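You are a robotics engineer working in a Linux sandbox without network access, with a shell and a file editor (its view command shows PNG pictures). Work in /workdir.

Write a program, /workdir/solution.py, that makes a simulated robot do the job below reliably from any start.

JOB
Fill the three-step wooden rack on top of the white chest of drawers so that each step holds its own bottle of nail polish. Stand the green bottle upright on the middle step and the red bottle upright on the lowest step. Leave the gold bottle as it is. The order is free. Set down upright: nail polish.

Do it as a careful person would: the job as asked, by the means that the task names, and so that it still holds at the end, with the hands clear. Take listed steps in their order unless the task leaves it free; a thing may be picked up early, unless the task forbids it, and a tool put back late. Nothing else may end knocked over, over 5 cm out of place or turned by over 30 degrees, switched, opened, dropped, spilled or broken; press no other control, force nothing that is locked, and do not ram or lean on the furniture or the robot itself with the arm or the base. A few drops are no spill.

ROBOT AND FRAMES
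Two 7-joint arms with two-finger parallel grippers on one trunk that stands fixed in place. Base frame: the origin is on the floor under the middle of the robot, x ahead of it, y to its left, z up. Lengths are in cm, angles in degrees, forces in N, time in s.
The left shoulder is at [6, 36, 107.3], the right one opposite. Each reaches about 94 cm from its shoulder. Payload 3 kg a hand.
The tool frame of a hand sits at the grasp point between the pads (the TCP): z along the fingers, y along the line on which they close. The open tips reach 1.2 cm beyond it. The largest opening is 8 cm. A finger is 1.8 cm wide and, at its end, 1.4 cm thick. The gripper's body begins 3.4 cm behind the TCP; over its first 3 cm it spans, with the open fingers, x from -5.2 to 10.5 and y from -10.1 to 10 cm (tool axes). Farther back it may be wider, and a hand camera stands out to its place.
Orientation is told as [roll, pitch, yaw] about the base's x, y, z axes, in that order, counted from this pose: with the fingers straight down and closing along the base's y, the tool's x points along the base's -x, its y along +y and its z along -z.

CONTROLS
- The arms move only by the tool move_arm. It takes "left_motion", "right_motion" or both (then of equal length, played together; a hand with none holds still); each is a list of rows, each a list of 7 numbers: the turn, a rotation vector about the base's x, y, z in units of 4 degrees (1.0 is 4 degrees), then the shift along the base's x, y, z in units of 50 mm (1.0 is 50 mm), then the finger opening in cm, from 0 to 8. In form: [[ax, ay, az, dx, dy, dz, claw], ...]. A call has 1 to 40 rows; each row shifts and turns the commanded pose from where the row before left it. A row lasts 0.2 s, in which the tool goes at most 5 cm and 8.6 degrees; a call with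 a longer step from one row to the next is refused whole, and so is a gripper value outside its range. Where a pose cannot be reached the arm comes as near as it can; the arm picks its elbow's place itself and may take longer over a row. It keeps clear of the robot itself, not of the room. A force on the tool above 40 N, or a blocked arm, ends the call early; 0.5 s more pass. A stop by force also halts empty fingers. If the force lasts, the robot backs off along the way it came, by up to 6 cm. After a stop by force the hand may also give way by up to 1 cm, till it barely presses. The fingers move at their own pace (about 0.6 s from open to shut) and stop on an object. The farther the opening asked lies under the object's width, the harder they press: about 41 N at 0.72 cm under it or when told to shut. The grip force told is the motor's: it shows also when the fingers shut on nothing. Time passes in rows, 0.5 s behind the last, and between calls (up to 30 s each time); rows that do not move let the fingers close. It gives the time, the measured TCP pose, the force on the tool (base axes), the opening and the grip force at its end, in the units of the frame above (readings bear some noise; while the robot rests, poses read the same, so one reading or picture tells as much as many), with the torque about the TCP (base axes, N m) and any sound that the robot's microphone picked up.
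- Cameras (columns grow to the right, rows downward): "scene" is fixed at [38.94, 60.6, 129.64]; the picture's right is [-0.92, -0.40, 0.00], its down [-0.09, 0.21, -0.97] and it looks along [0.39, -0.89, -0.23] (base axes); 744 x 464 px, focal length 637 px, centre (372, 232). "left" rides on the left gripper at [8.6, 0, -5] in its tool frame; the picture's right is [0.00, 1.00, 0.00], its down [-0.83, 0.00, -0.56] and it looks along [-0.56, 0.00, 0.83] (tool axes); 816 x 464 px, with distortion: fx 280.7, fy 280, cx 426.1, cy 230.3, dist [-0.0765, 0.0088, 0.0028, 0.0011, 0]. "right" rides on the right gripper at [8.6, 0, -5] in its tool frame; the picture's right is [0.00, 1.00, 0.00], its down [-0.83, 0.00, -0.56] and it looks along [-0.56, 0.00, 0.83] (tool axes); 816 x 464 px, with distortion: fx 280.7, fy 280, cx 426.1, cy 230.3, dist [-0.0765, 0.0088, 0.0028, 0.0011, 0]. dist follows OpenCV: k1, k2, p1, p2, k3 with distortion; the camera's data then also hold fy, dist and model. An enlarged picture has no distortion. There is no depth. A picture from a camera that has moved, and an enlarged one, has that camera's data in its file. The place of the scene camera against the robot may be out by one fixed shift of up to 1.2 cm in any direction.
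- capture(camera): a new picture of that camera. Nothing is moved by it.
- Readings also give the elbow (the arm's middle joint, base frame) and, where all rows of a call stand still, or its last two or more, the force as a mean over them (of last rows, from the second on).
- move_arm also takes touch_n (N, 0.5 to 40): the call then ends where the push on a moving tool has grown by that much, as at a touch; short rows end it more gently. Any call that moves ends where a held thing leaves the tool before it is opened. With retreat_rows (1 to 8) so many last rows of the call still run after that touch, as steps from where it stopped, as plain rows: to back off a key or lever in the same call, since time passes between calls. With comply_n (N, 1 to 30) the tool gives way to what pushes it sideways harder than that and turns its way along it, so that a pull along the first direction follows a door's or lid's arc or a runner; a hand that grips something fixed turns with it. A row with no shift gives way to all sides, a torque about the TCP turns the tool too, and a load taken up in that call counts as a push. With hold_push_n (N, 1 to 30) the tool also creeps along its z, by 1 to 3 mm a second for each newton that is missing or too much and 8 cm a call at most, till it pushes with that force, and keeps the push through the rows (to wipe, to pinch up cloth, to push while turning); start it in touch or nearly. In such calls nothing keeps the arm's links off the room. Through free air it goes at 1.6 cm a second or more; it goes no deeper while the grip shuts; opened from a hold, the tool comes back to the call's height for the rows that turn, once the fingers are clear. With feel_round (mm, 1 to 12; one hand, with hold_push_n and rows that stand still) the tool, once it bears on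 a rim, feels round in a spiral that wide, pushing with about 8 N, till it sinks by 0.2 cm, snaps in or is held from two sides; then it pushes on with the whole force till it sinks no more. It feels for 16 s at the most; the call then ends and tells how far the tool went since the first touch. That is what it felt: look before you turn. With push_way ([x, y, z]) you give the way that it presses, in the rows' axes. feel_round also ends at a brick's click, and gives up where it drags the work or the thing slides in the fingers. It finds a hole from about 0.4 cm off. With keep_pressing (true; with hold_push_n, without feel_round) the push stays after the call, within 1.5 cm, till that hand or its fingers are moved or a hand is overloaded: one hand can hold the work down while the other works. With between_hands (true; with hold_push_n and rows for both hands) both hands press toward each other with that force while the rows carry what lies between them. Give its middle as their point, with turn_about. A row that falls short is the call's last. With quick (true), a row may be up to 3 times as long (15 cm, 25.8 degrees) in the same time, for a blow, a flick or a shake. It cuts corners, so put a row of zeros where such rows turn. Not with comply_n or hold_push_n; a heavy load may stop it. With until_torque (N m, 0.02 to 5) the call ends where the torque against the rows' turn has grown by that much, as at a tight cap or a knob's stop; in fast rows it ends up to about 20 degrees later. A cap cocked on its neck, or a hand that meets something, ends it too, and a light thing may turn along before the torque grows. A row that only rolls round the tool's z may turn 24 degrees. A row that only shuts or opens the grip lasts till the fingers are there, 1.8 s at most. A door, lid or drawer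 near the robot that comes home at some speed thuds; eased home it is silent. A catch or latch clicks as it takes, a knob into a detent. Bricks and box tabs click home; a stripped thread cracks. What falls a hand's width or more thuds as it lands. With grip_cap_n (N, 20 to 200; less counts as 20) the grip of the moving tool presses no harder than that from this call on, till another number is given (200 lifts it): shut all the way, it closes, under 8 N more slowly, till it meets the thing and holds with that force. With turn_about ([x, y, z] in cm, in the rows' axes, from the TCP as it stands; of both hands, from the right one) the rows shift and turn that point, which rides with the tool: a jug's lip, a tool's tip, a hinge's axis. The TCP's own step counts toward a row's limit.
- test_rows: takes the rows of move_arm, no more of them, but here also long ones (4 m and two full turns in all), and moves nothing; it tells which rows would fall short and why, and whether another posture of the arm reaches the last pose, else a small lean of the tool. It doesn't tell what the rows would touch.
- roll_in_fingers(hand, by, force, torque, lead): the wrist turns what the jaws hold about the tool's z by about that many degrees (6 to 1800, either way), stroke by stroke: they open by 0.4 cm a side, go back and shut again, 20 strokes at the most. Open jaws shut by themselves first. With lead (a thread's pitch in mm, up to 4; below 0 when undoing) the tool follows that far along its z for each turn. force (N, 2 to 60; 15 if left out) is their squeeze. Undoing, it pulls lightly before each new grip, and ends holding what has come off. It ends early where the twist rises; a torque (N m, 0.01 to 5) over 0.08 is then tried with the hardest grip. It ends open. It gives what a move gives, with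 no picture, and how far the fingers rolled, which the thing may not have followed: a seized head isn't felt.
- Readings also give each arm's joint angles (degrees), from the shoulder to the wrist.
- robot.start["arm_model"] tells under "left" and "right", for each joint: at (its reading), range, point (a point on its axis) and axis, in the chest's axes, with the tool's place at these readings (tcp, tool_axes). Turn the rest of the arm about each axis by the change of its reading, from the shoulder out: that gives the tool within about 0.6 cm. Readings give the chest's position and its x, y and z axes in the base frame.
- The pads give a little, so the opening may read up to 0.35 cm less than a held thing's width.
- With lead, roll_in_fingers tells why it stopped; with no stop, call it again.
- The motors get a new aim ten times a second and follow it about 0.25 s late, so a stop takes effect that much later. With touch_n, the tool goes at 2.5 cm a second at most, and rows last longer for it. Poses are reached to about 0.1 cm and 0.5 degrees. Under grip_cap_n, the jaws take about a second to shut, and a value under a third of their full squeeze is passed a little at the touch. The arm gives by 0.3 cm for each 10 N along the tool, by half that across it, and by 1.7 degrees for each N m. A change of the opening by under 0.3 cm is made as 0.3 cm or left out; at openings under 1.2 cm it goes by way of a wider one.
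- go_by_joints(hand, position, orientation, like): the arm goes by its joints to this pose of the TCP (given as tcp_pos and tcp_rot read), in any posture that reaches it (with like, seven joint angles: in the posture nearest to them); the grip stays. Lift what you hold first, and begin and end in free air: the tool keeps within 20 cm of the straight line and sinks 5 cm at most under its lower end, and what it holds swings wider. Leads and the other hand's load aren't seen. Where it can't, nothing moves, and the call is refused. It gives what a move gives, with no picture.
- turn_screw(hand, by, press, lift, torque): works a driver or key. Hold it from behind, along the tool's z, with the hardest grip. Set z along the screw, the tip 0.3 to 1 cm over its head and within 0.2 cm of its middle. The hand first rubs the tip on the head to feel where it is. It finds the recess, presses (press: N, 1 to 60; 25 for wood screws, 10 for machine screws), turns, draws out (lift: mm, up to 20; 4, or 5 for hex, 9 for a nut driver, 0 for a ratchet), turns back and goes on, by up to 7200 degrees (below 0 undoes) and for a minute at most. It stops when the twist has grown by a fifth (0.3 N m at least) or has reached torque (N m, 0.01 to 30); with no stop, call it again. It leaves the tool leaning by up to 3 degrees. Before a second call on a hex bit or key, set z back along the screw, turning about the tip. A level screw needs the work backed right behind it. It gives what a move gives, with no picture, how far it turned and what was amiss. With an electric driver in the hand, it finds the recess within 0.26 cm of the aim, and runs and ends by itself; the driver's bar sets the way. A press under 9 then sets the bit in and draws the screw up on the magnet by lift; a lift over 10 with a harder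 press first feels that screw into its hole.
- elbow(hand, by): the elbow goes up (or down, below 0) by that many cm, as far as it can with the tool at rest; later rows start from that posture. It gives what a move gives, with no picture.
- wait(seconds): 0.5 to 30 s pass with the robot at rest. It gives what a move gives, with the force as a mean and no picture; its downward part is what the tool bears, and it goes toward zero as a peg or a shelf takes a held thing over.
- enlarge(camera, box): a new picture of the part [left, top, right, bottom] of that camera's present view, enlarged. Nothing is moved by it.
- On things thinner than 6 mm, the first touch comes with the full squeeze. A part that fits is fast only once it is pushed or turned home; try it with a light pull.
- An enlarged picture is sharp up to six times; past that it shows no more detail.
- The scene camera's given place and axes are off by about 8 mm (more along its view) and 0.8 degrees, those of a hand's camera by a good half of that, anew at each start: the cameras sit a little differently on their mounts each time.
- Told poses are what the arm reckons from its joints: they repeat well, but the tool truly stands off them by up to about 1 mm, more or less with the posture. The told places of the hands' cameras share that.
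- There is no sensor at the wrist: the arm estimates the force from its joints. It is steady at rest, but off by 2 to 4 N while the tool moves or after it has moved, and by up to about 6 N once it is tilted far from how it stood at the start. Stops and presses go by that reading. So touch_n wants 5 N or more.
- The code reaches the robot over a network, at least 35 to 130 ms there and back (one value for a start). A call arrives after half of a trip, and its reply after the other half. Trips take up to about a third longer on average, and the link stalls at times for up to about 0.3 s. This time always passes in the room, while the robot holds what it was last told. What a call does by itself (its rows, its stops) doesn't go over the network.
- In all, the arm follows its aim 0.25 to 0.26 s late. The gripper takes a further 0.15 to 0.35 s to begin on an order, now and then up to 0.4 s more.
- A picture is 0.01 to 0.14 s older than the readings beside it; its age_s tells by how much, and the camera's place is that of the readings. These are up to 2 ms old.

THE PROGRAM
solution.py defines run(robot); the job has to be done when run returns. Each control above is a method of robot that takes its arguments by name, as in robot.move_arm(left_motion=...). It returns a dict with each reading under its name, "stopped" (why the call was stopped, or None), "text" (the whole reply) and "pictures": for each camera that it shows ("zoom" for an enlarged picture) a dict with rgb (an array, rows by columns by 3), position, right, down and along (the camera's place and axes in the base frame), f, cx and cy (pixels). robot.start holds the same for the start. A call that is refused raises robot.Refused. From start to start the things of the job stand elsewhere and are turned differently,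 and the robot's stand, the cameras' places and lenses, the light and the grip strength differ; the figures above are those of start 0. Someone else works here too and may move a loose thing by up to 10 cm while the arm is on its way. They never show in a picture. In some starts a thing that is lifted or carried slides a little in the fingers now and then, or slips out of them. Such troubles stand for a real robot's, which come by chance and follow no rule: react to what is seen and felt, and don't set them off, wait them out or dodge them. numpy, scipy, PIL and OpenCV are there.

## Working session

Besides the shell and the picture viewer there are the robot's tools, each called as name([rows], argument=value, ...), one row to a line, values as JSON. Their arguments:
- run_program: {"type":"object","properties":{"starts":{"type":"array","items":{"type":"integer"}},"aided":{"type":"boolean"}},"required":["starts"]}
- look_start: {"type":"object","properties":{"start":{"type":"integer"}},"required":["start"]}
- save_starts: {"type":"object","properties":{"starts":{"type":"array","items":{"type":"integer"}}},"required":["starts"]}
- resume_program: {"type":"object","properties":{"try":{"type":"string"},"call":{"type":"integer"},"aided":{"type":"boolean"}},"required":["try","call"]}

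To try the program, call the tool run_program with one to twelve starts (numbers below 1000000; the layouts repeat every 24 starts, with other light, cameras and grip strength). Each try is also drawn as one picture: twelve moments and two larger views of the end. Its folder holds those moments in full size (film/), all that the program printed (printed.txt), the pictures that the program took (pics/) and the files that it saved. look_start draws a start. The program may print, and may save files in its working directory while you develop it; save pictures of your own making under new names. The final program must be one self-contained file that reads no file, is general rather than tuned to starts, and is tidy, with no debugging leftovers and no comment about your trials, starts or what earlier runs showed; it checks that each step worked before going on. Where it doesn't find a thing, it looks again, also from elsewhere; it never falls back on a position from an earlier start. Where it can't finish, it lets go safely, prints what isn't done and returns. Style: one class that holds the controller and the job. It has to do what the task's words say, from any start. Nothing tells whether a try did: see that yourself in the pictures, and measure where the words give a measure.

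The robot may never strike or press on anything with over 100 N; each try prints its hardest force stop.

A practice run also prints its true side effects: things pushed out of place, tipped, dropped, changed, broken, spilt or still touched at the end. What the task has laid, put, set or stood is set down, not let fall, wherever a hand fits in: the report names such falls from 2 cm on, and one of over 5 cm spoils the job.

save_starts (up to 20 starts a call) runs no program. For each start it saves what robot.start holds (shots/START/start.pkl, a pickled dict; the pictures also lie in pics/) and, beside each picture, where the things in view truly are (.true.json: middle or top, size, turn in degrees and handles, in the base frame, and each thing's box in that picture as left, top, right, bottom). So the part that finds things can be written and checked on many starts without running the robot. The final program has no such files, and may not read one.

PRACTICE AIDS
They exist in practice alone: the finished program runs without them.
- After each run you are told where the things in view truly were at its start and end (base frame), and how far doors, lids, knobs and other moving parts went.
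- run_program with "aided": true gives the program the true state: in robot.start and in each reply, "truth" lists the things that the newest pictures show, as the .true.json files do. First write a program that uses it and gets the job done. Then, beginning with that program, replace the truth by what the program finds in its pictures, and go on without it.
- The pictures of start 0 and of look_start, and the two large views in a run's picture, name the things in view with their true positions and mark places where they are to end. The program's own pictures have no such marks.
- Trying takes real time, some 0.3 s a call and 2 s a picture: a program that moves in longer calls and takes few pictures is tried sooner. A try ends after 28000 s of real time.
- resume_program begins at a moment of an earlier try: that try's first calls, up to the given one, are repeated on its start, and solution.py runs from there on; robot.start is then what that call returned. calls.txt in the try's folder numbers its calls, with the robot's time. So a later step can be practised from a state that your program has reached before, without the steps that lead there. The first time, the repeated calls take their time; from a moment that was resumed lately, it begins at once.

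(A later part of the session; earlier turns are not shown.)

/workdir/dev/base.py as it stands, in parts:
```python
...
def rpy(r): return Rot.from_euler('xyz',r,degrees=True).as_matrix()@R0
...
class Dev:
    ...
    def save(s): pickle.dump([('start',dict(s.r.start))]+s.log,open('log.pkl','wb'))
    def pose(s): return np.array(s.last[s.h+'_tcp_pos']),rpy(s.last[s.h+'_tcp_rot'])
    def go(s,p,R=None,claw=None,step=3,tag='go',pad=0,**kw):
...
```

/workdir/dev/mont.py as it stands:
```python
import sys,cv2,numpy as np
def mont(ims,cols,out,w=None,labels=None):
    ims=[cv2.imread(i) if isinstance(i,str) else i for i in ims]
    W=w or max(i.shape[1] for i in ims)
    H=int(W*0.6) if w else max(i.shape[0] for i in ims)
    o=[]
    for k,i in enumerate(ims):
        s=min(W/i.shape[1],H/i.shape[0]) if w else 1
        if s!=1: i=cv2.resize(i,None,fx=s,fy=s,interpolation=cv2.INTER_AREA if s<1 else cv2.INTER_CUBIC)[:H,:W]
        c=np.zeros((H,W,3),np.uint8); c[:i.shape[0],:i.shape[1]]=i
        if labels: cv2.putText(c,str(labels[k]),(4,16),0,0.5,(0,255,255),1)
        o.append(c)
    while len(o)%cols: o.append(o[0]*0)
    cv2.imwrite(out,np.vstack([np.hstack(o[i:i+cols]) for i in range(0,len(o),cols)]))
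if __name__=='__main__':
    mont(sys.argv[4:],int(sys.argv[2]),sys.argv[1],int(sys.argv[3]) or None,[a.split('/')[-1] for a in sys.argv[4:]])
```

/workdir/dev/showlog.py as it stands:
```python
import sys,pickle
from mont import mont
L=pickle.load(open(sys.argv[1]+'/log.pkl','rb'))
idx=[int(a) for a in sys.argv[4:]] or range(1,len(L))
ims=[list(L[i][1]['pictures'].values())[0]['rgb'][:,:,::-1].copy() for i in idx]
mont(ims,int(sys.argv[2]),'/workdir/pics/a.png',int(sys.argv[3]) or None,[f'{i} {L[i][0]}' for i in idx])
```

```bash
cd /workdir; cat > dev/cam.py <<'E'
import numpy as np,cv2
def K(p): return np.array([[p['f'],0,p['cx']],[0,p.get('fy',p['f']),p['cy']],[0,0,1.]])
def axes(p): return np.array([p['right'],p['down'],p['along']],float)
def ray(p,uv):
    n=cv2.undistortPoints(np.array(uv,float).reshape(-1,1,2),K(p),np.array(p.get('dist',np.zeros(5)),float)).reshape(-1,2)
    return np.c_[n,np.ones(len(n))]@axes(p)
def onz(p,uv,z):
    r=ray(p,uv); o=np.array(p['position']); return o+r*((z-o[2])/r[:,2])[:,None]
def proj(p,X):
    c=(np.array(X,float).reshape(-1,3)-p['position'])@axes(p).T
    return cv2.projectPoints(c,np.zeros(3),np.zeros(3),K(p),np.array(p.get('dist',np.zeros(5)),float))[0].reshape(-1,2)
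E
cd dev; python3 - <<'E'
import pickle,numpy as np
from cam import *
np.set_printoptions(precision=1,suppress=True,linewidth=160)
p=pickle.load(open('../shots/0/start.pkl','rb'))['pictures']['right']
print('floor-wall right',onz(p,[[346,175],[325,30]],0)); print('back wall',onz(p,[[380,174]],0))
print('chest corners',onz(p,[[404,100],[703,113],[412,316]],92))
L=pickle.load(open('../runs/004_start2/log.pkl','rb'))
for t,r in L[1:]:
    s=r['state']; print(t,s['right_tcp_pos'],s['right_elbow'],s['right_joint angles'])
E
cd ..; ls runs/004_start2/film; python3 dev/mont.py pics/a.png 2 600 runs/004_start2/film/0[6-7]*
```

```text
floor-wall right [[107.9 -70.    0. ]
 [ 44.6 -69.9   0. ]]
back wall [[107.5 -52.5   0. ]]
chest corners [[ 58.2 -32.3  92. ]
 [ 58.5  12.   92. ]
 [103.3 -32.3  92. ]]
survey [61.58, -14.98, 118.7] [7.3, -35.2, 139.89] [17.2, -12.1, 2.8, 132.9, -12.9, 14.7, -163.8]
surveyz [61.58, -14.98, 118.7] [7.3, -35.2, 139.89] [17.2, -12.1, 2.8, 132.9, -12.9, 14.7, -163.8]
fingers [61.58, -14.98, 118.7] [7.3, -35.2, 139.89] [17.2, -12.1, 2.8, 132.9, -12.9, 14.7, -163.8]
survey2 [66.61, -7.0, 112.76] [17.42, -32.71, 137.7] [-12.0, 8.0, 42.4, 125.9, 24.3, -7.5, -208.6]
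high [60.46, -21.32, 109.4] [12.62, -48.4, 136.8] [-96.2, 26.0, 107.5, 137.3, -77.8, 16.0, -121.7]
pre [61.91, -20.95, 100.89] [18.49, -45.3, 135.99] [-67.4, 21.3, 75.7, 131.6, -103.6, 9.7, -96.2]
held [65.41, -20.1, 97.36] [23.49, -48.29, 131.98] [-55.8, 33.1, 66.8, 125.1, -111.2, 16.7, -95.3]
carry [65.41, -20.01, 99.39] [22.3, -47.08, 133.29] [-57.1, 29.3, 68.1, 125.6, -105.1, 14.9, -98.4]
down [85.59, -17.01, 101.99] [34.28, -44.9, 120.9] [-31.4, 57.5, 60.5, 83.7, -82.6, 29.8, -137.1]
after [81.49, -18.18, 106.15] [30.91, -46.81, 125.49] [-39.6, 48.8, 64.8, 94.6, -79.3, 29.3, -135.6]
after2 [71.49, -18.16, 116.16] [21.3, -48.6, 133.31] [-64.0, 34.2, 87.9, 112.9, -68.0, 31.4, -136.3]
survey [55.57, -28.93, 123.69] [4.81, -60.0, 129.4] [-108.3, 55.7, 129.0, 137.7, -64.7, 46.4, -144.9]
surveyz [55.57, -28.93, 123.69] [4.81, -60.0, 129.4] [-108.3, 55.7, 129.0, 137.7, -64.7, 46.4, -144.9]
fingers [55.57, -28.93, 123.69] [4.81, -60.0, 129.4] [-108.3, 55.7, 129.0, 137.7, -64.7, 46.4, -144.9]
survey2 [55.68, -29.04, 123.74] [4.81, -60.0, 129.4] [-108.3, 55.6, 128.9, 137.6, -64.7, 46.4, -145.0]
high [55.7, -29.13, 123.75] [4.81, -60.0, 129.4] [-108.4, 55.6, 128.9, 137.5, -64.8, 46.3, -144.9]
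pre [55.68, -29.04, 123.71] [4.89, -60.01, 129.41] [-108.2, 55.6, 128.9, 137.5, -64.7, 46.3, -144.9]
held [55.68, -29.03, 123.71] [4.89, -60.01, 129.41] [-108.2, 55.6, 128.9, 137.5, -64.7, 46.3, -144.9]
carry [55.68, -29.03, 123.71] [4.89, -60.01, 129.41] [-108.2, 55.6, 128.9, 137.5, -64.7, 46.3, -144.9]
down [55.68, -29.01, 123.71] [4.89, -60.01, 129.41] [-108.2, 55.6, 128.9, 137.5, -64.8, 46.4, -144.9]
after [55.68, -28.99, 123.71] [4.89, -60.01, 129.41] [-108.2, 55.6, 128.9, 137.5, -64.8, 46.4, -144.9]
after2 [55.69, -29.0, 123.71] [4.89, -60.01, 129.41] [-108.2, 55.6, 128.9, 137.5, -64.7, 46.4, -144.9]
00_0s.png
01_7s.png
02_12s.png
03_24s.png
04_30s.png
05_37s.png
06_43s.png
07_49s.png
08_56s.png
09_68s.png
10_74s.png
11_76s.png
```

View /workdir/pics/a.png

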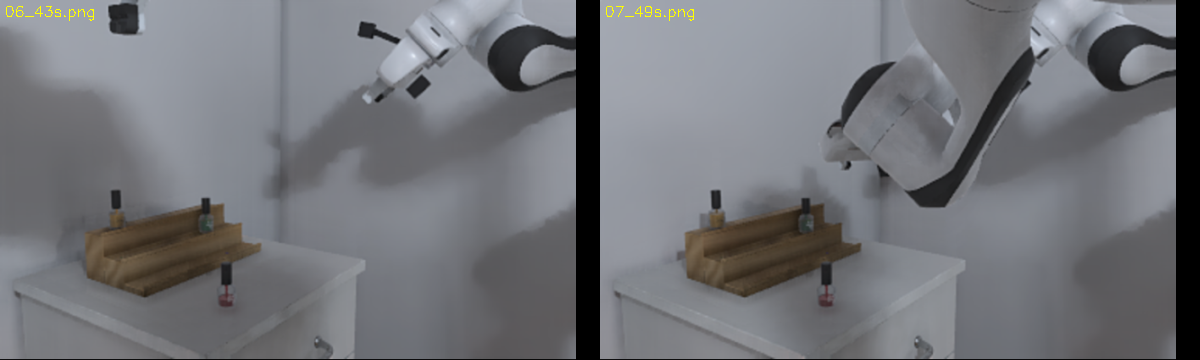

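```bash
cd /workdir/dev; python3 - <<'E'
import pickle,numpy as np
for run in ('003_start1','003_start3','003_start8','004_start6'):
    L=pickle.load(open(f'../runs/{run}/log.pkl','rb')); print(run)
    for t,r in L[1:]:
        if t not in('survey','survey2','high','held','down','after2'): continue
        s=r['state'];h=r['hand']; print(' ',h[0],t.ljust(8),np.round(s[h+'_tcp_pos']).astype(int),np.round(s[h+'_elbow']).astype(int),np.round(s[h+'_joint angles']).astype(int))
E
```

```text
003_start1
  r survey   [ 63 -20 119] [  8 -36 140] [  20  -12   -4  133   -5   14 -176]
  r survey2  [ 68 -12 113] [ 24 -50 131] [ 120  -41  -96  117  -91   17 -127]
  r high     [ 62 -26 109] [ 13 -55 133] [  87  -39  -78  136  -84   24 -128]
  r held     [ 67 -25  97] [ 23 -55 128] [ 114  -44 -106  125 -110   22 -108]
  r down     [ 87 -22 102] [ 34 -48 118] [ 143  -64 -112   82  -86   34 -143]
  r after2   [ 73 -23 116] [ 22 -53 130] [ 112  -45  -88  111  -75   37 -140]
  r high     [ 62  -6 109] [ 22 -45 134] [ 123  -32  -90  123  -86   34 -107]
  r held     [67 -5 97] [ 30 -44 128] [ 145  -44 -113  114 -107   34  -95]
  r down     [ 82 -11  99] [ 35 -44 120] [ 151  -60 -117   88  -95   33 -124]
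  r after2   [ 68 -12 113] [ 23 -48 132] [ 121  -37  -91  116  -81   35 -121]
003_start3
  r survey   [ 66  -7 119] [ 14 -32 139] [  18    1    8  118  -24   19 -150]
  r survey2  [ 71   1 113] [ 23 -29 135] [  18   19    9  109  -21   -2 -162]
  r high     [ 65 -13 109] [ 15 -33 139] [  24    2   -7  131  -32    3 -146]
  r held     [ 70 -12  98] [ 24 -27 133] [  36   24  -25  117  -63  -10 -112]
  r down     [ 90  -9 103] [ 36 -31 120] [   5   53   20   64  -35   22 -157]
  r after2   [ 76 -10 117] [ 22 -34 135] [  -6   17   28  101  -29   21 -154]
  l survey   [ 66   3 119] [ 15  31 138] [  25    4    4  113  -28   21 -145]
  l survey2  [ 71  -5 113] [ 23  27 134] [  25   22    4  104  -29    0 -152]
  l high     [ 65   9 109] [ 16  32 138] [  29    4   -9  127  -39    5 -137]
  l held     [70  8 97] [ 24  26 132] [  37   26  -22  114  -63   -6 -110]
  l down     [85  2 99] [ 34  27 122] [  16   49    9   74  -38   15 -144]
  l after2   [ 71   3 113] [ 21  30 136] [  14   15   12  107  -37   17 -138]
003_start8
  r survey   [ 71 -10 119] [ 17 -32 138] [  21    6    0  111  -14   18 -162]
  r survey2  [ 76  -2 113] [ 25 -30 133] [  12   24   15  102   -6    0 -182]
  r high     [ 70 -16 109] [ 18 -32 138] [  20    8   -4  124  -10    3 -168]
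  r held     [ 75 -15  97] [ 27 -29 132] [  21   27   -7  116  -14   -8 -163]
  r down     [ 95 -12 104] [ 38 -28 110] [  13   72    6   27   -7   37 -178]
  r after2   [ 81 -13 118] [ 25 -32 134] [   7   22   11   91  -13   22 -169]
  l survey   [ 71   0 119] [ 20  28 136] [  32   14   -3   99  -23   24 -148]
  l survey2  [ 76  -8 113] [ 27  25 130] [  26   32    5   88  -21    5 -161]
  l high     [ 70   6 109] [ 20  29 136] [  33   13  -11  115  -26    8 -147]
  l held     [75  5 97] [ 27  24 130] [  34   33  -15  105  -31   -2 -139]
  l down     [90 -1 99] [ 36  23 112] [  22   68    4   41  -19   28 -160]
  l after2   [ 76   0 113] [ 25  27 133] [  25   24    2   93  -26   20 -148]
004_start6
  r survey   [ 61 -20 119] [  5 -36 140] [  18  -16   -2  137   -5   14 -175]
  r survey2  [ 66 -12 113] [ 22 -50 132] [ 116  -36  -94  121  -92   14 -123]
  r high     [ 60 -26 109] [ 11 -55 134] [  80  -38  -73  140  -82   22 -127]
  r held     [ 65 -25  97] [ 21 -54 130] [ 110  -41 -104  129 -113   21 -103]
  r down     [ 85 -22 102] [ 33 -49 120] [ 139  -60 -112   88  -87   32 -140]
  r after2   [ 71 -23 116] [ 20 -54 131] [ 107  -43  -85  116  -74   36 -138]
  r high     [ 60  -6 109] [ 20 -45 136] [ 117  -28  -84  128  -84   32 -105]
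  r held     [65 -5 97] [ 29 -43 130] [ 144  -40 -113  118 -107   33  -91]
```

```bash
cd /workdir; cp solution.py dev/collect2.py; cat dev/base.py > solution.py; cat >> solution.py <<'E'
import cv2
def run(robot):
    st=robot.start; d=Dev(robot); p=st['pictures']['scene']
    def box(X,r):
        c=np.array([p['right'],p['down'],p['along']])@(np.array(X)-p['position']); u=c[:2]/c[2]*p['f']+[p['cx'],p['cy']]; r=r/c[2]*p['f']
        return [int(max(0,u[0]-r*1.6)),int(max(0,u[1]-r)),int(min(744,u[0]+r*1.6)),int(min(464,u[1]+r))]
    def shot(tag,cam,b):
        r=dict(robot.enlarge(camera=cam,box=b)); r['state']={k:v for k,v in d.last.items() if k not in('pictures','truth','text')}; r['hand']='right'; d.log.append((tag,r))
    bs=sorted([t for t in st['truth'] if t['name']=='nail polish bottle' and t['centre'][2]<96],key=lambda t:t['centre'][1])
    shot('red','scene',box(np.array(bs[1]['centre'])+[0,0,1],5))
    robot.go_by_joints(hand='left',position=[46,36,128],orientation=[0,0,0],like=[0,-15,0,110,0,85,0])
    g=np.array(bs[0]['centre']); g[2]=97.1
    R=rpy([0,35,185])
    d.last=robot.go_by_joints(hand='right',position=list(map(float,g+[0,3,17])),orientation=[0,35,-175],like=[10,10,0,110,0,30,-175])
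    shot('full','right',[0,0,816,464])
    import io,contextlib
    with contextlib.redirect_stdout(io.StringIO()):
        for w in (8,5,2):
            d.go(d.pose()[0],R,claw=w,pad=3); shot(f'pads{w}','right',[246,260,606,464])
        d.go(g-R[:,2]*5,R,claw=4); shot('pre','right',[276,200,576,370])
        d.go(g,R); shot('at','right',[276,270,576,440]); shot('side','scene',box(g+[-3,0,5],12))
        d.go(g,R,claw=0,pad=3); shot('held','right',[276,270,576,440]); shot('side2','scene',box(g+[0,0,-1],5))
        d.go(g,R,claw=4,pad=3); d.go(g-R[:,2]*5,R)
    r=robot.test_rows(right_motion=[[0,0,0,2,0,0,4],[0,0,0,6,0,0,4]]); print(r)
    r=robot.test_rows(right_motion=[[0,0,0,2,0,0,4]]); print(r)
    d.log=[l for l in d.log if l[1].get('pictures')]; d.save()
E
```

```text
(no output)
```

run_program(starts=[4], aided=true)

```text
start 4: the program ran to its end; ended at 18 s after 22 calls; force stops 0; side effects: none; picture: runs/005_start4/film.png
truly, at the start (base frame, cm): nail polish bottle middle [64.4, -20.0, 94.3], turned -90.0 degrees; polish rack middle step top [84.6, -10.0, 96.7], turned -90.0 degrees; nail polish bottle middle [64.4, 0.0, 94.3], turned -90.0 degrees; polish rack front step top [79.6, -10.0, 93.2], turned -90.0 degrees; polish brush cap middle [64.4, -20.0, 95.8], turned -90.0 degrees; polish brush cap middle [64.4, 0.0, 95.8], turned -90.0 degrees; polish brush cap middle [89.6, 0.0, 104.0], turned -90.0 degrees; nail polish bottle middle [89.6, 0.0, 102.5], turned -90.0 degrees; remover bottle cap middle [75.0, 29.0, 88.8], turned -102.0 degrees
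truly, at the end (base frame, cm): nail polish bottle middle [64.3, -20.0, 94.3], turned -90.0 degrees; polish rack middle step top [84.6, -10.0, 96.7], turned -90.0 degrees; nail polish bottle middle [64.4, 0.0, 94.3], turned -90.0 degrees; polish rack front step top [79.6, -10.0, 93.2], turned -90.0 degrees; polish brush cap middle [64.3, -20.0, 95.8], turned -90.0 degrees; polish brush cap middle [64.4, 0.0, 95.8], turned -90.0 degrees; top craft chest drawer middle [74.1, -10.0, 79.7], slid to 0.0 (shut 0.0, open 34.3); polish rack middle [84.4, -10.0, 96.4], turned -90.0 degrees; nail polish bottle middle [89.6, 0.0, 102.5], turned -90.0 degrees; polish brush cap middle [89.6, 0.0, 104.0], turned -90.0 degrees; second craft chest drawer middle [74.1, -10.0, 63.2], slid to 0.0 (shut 0.0, open 34.3)
truly, parts that move: top craft chest drawer slides from 0 (shut) to 343 (open) mm: 0 at the start, 0 to 0 on the way, 0 at the end; second craft chest drawer slides from 0 (shut) to 343 (open) mm: 0 at the start, 0 to 0 on the way, 0 at the end
 'tilt': 0, 'foot_top_z': [92.7, 98.8]}, {'name': 'top craft chest drawer', 'centre': [74.1, -10.0, 79.7], 'handles': [[55.2, -10.0, 81.3]], 'moves': 'slides', 'axis': [-1.0, 0.0, 0.0], 'now': 0.0, 'shut_open': [0.0, 34.3]}, {'name': 'polish rack', 'centre': [84.4, -10.0, 96.4], 'size': [30.0, 15.0, 8.8], 'yaw': -90.0, 'tilt': 0, 'foot_top_z': [92.0, 100.8]}, {'name': 'nail polish bottle', 'centre': [89.6, 0.0, 102.5], 'size': [2.8, 2.8, 4.7], 'yaw': -90.0, 'tilt': 0, 'foot_top_z': [100.2, 104.9]}, {'name': 'polish brush cap', 'centre': [89.6, 0.0, 104.0], 'size': [1.6, 1.6, 6.1], 'yaw': -90.0, 'tilt': 0, 'foot_top_z': [100.9, 107.0]}, {'name': 'second craft chest drawer', 'centre': [74.1, -10.0, 63.2], 'handles': [[55.2, -10.0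, 64.8]], 'moves': 'slides', 'axis': [-1.0, 0.0, 0.0], 'now': 0.0, 'shut_open': [0.0, 34.3]}], 'pictures': {}}
{'stopped': None, 'text': 'every row is in reach', 'every row is in reach': '', 'truth': [{'name': 'nail polish bottle', 'centre': [64.3, -20.0, 94.3], 'size': [2.8, 2.8, 4.7], 'yaw': -90.0, 'tilt': 0, 'foot_top_z': [92.0, 96.7]}, {'name': 'polish rack middle step', 'top': [84.6, -10.0, 96.7], 'size': [28.0, 4.2], 'yaw': -90.0}, {'name': 'nail polish bottle', 'centre': [64.4, 0.0, 94.3], 'size': [2.8, 2.8, 4.7], 'yaw': -90.0, 'tilt': 0, 'foot_top_z': [92.0, 96.7]}, {'name': 'polish rack front step', 'top': [79.6, -10.0, 93.2], 'size': [28.0, 4.2], 'yaw': -90.0}, {'name': 'polish brush cap', 'centre': [64.3, -20.0, 95.8], 'size': [1.6, 1.6, 6.1], 'yaw': -90.0, 'tilt': 0, 'foot_top_z': [92.7, 98.8]}, {'name': 'polish brush cap', 'centre': [64.4, 0.0, 95.8], 'size': [1.6, 1.6, 6.1], 'yaw': -90.0, 'tilt': 0, 'foot_top_z': [92.7, 98.8]}, {'name': 'top craft chest drawer', 'centre': [74.1, -10.0, 79.7], 'handles': [[55.2, -10.0, 81.3]], 'moves': 'slides', 'axis': [-1.0, 0.0, 0.0], 'now': 0.0, 'shut_open': [0.0, 34.3]}, {'name': 'polish rack', 'centre': [84.4, -10.0, 96.4], 'size': [30.0, 15.0, 8.8], 'yaw': -90.0, 'tilt': 0, 'foot_top_z': [92.0, 100.8]}, {'name': 'nail polish bottle', 'centre': [89.6, 0.0, 102.5], 'size': [2.8, 2.8, 4.7], 'yaw': -90.0, 'tilt': 0, 'foot_top_z': [100.2, 104.9]}, {'name': 'polish brush cap', 'centre': [89.6, 0.0, 104.0], 'size': [1.6, 1.6, 6.1], 'yaw': -90.0, 'tilt': 0, 'foot_top_z': [100.9, 107.0]}, {'name': 'second craft chest drawer', 'centre': [74.1, -10.0, 63.2], 'handles': [[55.2, -10.0, 64.8]], 'moves': 'slides', 'axis': [-1.0, 0.0, 0.0], 'now': 0.0, 'shut_open': [0.0, 34.3]}], 'pictures': {}}
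```

```bash
cd /workdir; python3 dev/showlog.py runs/005_start4 2 0 1 10 8 3 7 9
```

```text
(no output)
```

View /workdir/pics/a.png

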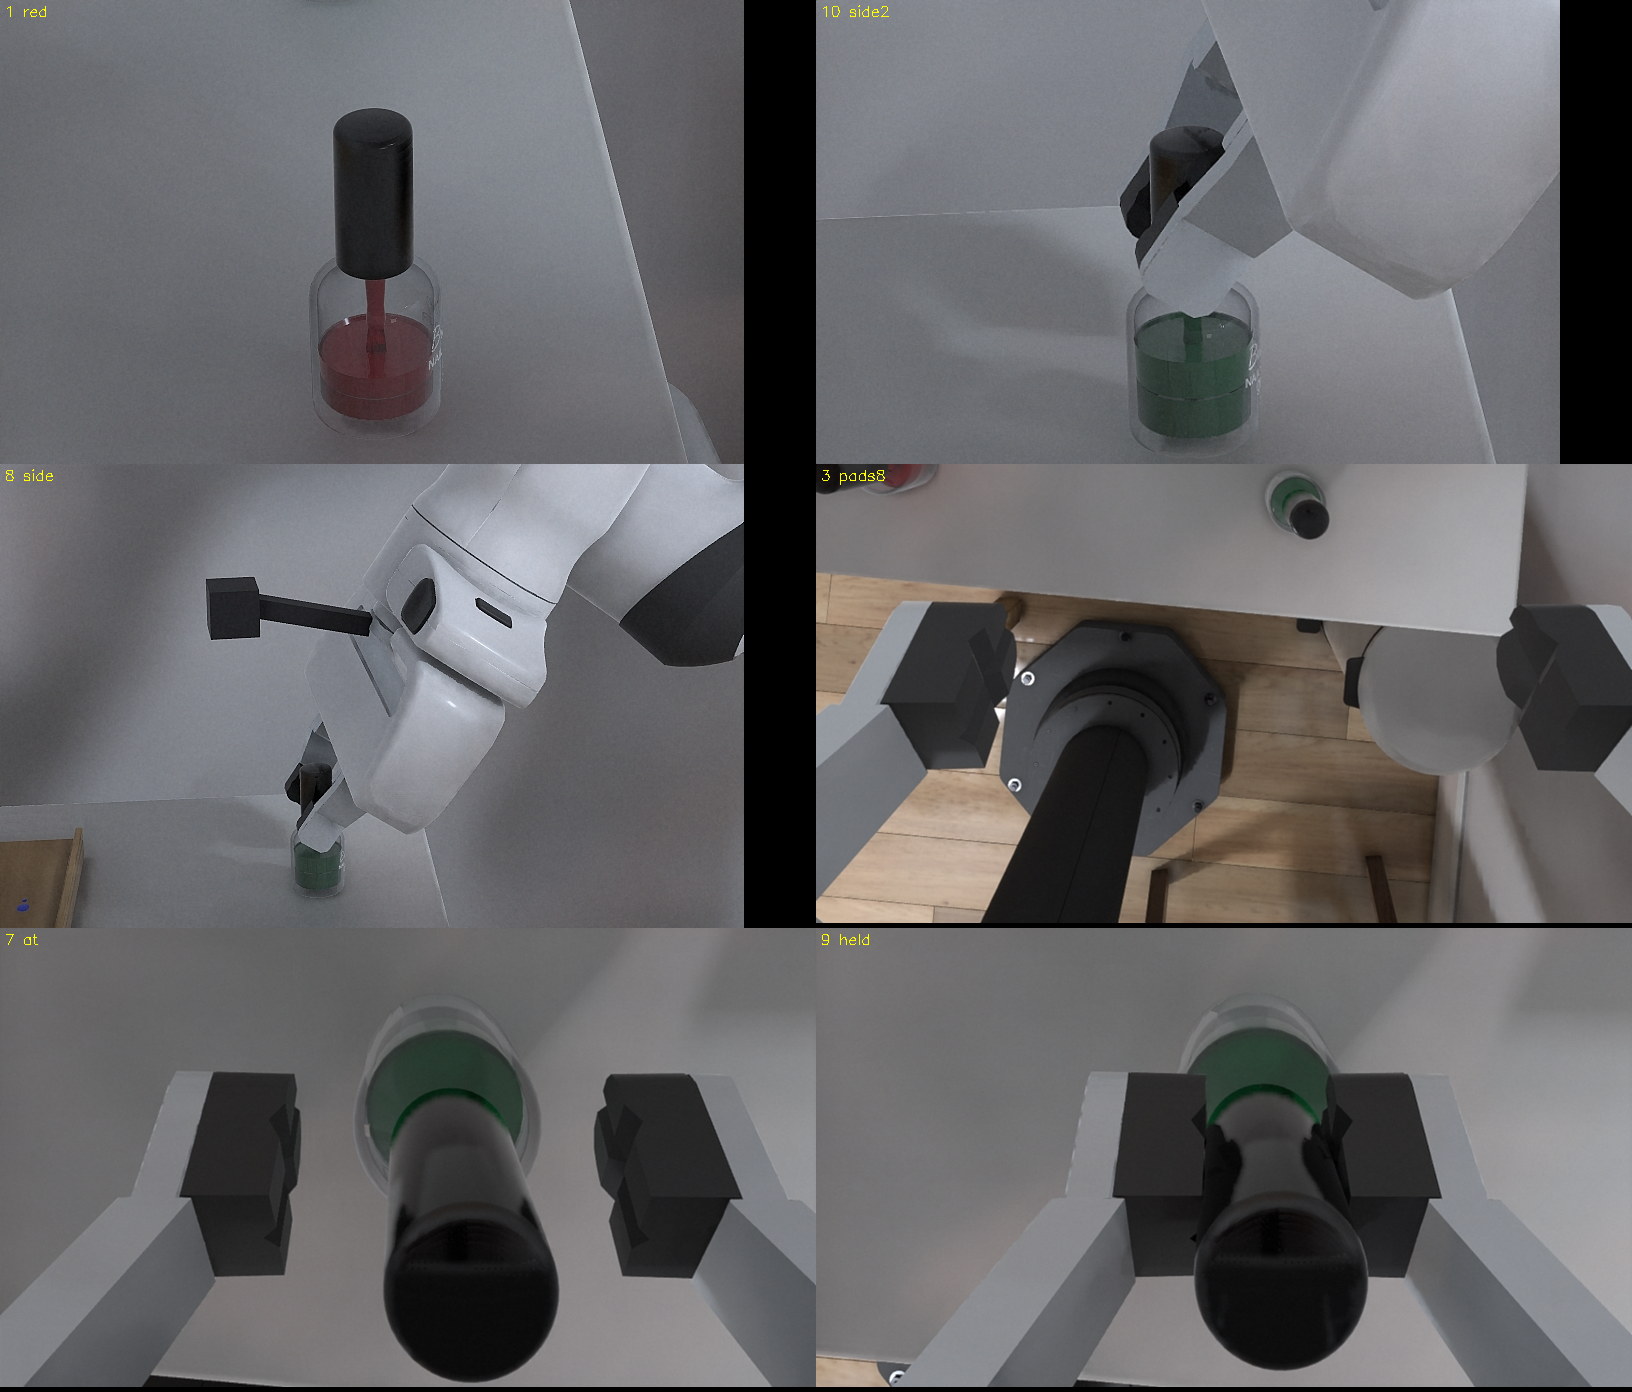

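```bash
cd /workdir/dev; python3 - <<'E'
import pickle,numpy as np,cv2,json
from cam import *
from kin import rpy
np.set_printoptions(precision=2,suppress=True,linewidth=200)
L=pickle.load(open('../runs/005_start4/log.pkl','rb'))
p=L[2][1]['pictures']['zoom']; print({k:p[k] for k in('f','cx','cy')},p['rgb'].shape)
for s in range(12):
    d=pickle.load(open(f'../shots/{s}/start.pkl','rb'))
    th=[t for c in('scene','right','left') for t in json.load(open(f'../shots/{s}/pics/000_{c}.true.json'))['things']]
    m=np.array([t for t in th if 'middle' in t['name']][0]['top'])
    out=[]
    for c in('scene','right'):
        p=d['pictures'][c]; lg=np.log(cv2.GaussianBlur(p['rgb'].astype(np.float32),(0,0),1)+6)
        ab=np.dstack([lg[...,0]-lg[...,1],lg[...,1]-lg[...,2]]); cast=np.median(ab.reshape(-1,2),0); ab-=cast
        def at(X):
            u=proj(p,X).round().astype(int); u=np.clip(u,0,[ab.shape[1]-1,463]); return ab[u[:,1],u[:,0]]
        w=at([m+[dx,dy,dz] for dy in np.linspace(-12,0,12) for dx,dz in((0,0),(-5,-3.5),(-2.7,-1),(2.3,2))])
        def ext(X,sg):
            u=proj(p,X).round().astype(int)[0]; r=ab[u[1]-10:u[1]+10,u[0]-10:u[0]+10].reshape(-1,2); return r[np.argsort(-sg*r[:,0])[:25]].mean(0)
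        out+=[c[0],'cast',cast,'wood',np.percentile(w,10,0),np.percentile(w,90,0),'g',ext(m+[-20.2,-10,-3.5],-1),'r',ext(m+[-20.2,10,-3.5],1)]
    R=rpy(d['right_tcp_rot']); print(s,*out,(p['position']-np.array(d['right_tcp_pos']))@R)
E
```

```text
{'f': 229.7, 'cx': 424.6, 'cy': 232.7} (459, 816, 3)
0 s cast [-0.01 -0.04] wood [0.19 0.27] [0.22 0.33] g [-0.25  0.16] r [ 0.42 -0.03] r cast [-0.03 -0.05] wood [0.19 0.29] [0.22 0.34] g [-0.24  0.13] r [ 0.36 -0.03] [ 8.66 -0.01 -5.02]
1 s cast [-0.01 -0.05] wood [0.16 0.24] [0.19 0.29] g [-0.33  0.2 ] r [ 0.45 -0.03] r cast [0.04 0.01] wood [0.17 0.25] [0.2  0.33] g [-0.36  0.22] r [ 0.45 -0.03] [ 8.6   0.03 -5.07]
2 s cast [-0.01 -0.03] wood [0.17 0.27] [0.21 0.32] g [-0.34  0.22] r [ 0.4  -0.02] r cast [-0.02 -0.05] wood [0.21 0.33] [0.24 0.38] g [-0.33  0.18] r [ 0.39 -0.03] [ 8.65 -0.03 -5.  ]
3 s cast [0.04 0.01] wood [0.18 0.25] [0.2 0.3] g [-0.23  0.15] r [ 0.5  -0.02] r cast [ 0.05 -0.01] wood [-0.03 -0.02] [0.22 0.34] g [-0.22  0.13] r [ 0.51 -0.04] [ 8.56  0.01 -5.05]
4 s cast [-0.02 -0.05] wood [0.14 0.18] [0.19 0.27] g [-0.38  0.23] r [ 0.42 -0.02] r cast [ 0.01 -0.02] wood [0.18 0.27] [0.21 0.33] g [-0.38  0.22] r [ 0.49 -0.04] [ 8.59  0.02 -5.03]
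5 s cast [-0.03 -0.05] wood [0.18 0.28] [0.23 0.36] g [-0.22  0.15] r [ 0.34 -0.02] r cast [ 0.03 -0.04] wood [0.19 0.29] [0.24 0.38] g [-0.18  0.1 ] r [ 0.42 -0.03] [ 8.63  0.07 -5.03]
6 s cast [ 0.01 -0.01] wood [0.18 0.29] [0.22 0.35] g [-0.32  0.21] r [ 0.33 -0.  ] r cast [ 0.01 -0.02] wood [0.19 0.31] [0.21 0.34] g [-0.32  0.18] r [ 0.38 -0.04] [ 8.68 -0.04 -5.02]
7 s cast [ 0.02 -0.03] wood [0.16 0.21] [0.21 0.28] g [-0.26  0.16] r [ 0.4  -0.02] r cast [-0.02 -0.06] wood [0.19 0.31] [0.23 0.34] g [-0.26  0.13] r [ 0.33 -0.04] [ 8.67  0.03 -5.03]
8 s cast [0. 0.] wood [0.16 0.15] [0.2  0.28] g [-0.23  0.14] r [ 0.46 -0.03] r cast [-0.01  0.  ] wood [-0.03 -0.02] [0.22 0.36] g [-0.19  0.12] r [ 0.42 -0.03] [ 8.58  0.04 -5.04]
9 s cast [ 0.02 -0.  ] wood [0. 0.] [0.2  0.25] g [-0.22  0.15] r [ 0.51 -0.03] r cast [0.01 0.01] wood [0.21 0.33] [0.23 0.38] g [-0.23  0.13] r [ 0.42 -0.03] [ 8.61  0.08 -5.05]
10 s cast [ 0.01 -0.03] wood [0.17 0.26] [0.22 0.34] g [-0.32  0.19] r [ 0.43 -0.03] r cast [ 0.   -0.02] wood [-0.01 -0.01] [0.21 0.35] g [-0.3   0.18] r [ 0.36 -0.02] [ 8.6  -0.05 -5.05]
11 s cast [-0.12 -0.08] wood [0.16 0.22] [0.2  0.29] g [-0.21  0.12] r [ 0.34 -0.02] r cast [ 0.01 -0.01] wood [ 0.01 -0.  ] [0.22 0.34] g [-0.24  0.14] r [ 0.39 -0.02] [ 8.59  0.04 -5.02]
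```

```bash
cd /workdir/dev; python3 - <<'E'
import pickle,numpy as np
from cam import *
from kin import rpy
from scipy.spatial.transform import Rotation as Rot
np.set_printoptions(precision=3,suppress=True,linewidth=200)
N=np.array([[0,1,0],[-0.8273,0,-0.5618],[-0.5618,0,0.8273]])
for run in('003_start1','003_start8'):
    L=pickle.load(open(f'../runs/{run}/log.pkl','rb')); o=[]
    for t,r in L[1:]:
        s=r['state'];h=r['hand'];p=list(r['pictures'].values())[0];R=rpy(s[h+'_tcp_rot'])
        o.append(np.r_[(p['position']-np.array(s[h+'_tcp_pos']))@R,Rot.from_matrix((axes(p)@R).T@N).as_rotvec(degrees=True)])
    o=np.array(o); print(run,o.mean(0),o.std(0),np.abs(o-o.mean(0)).max(0))
E
```

```text
003_start1 [ 8.655  0.007 -5.005  0.03   0.026 -0.018] [0.014 0.027 0.026 0.037 0.041 0.035] [0.033 0.053 0.055 0.065 0.09  0.084]
003_start8 [ 8.634  0.009 -5.039 -0.1    0.006 -0.033] [0.031 0.039 0.052 0.037 0.058 0.047] [0.102 0.104 0.132 0.103 0.183 0.108]
```

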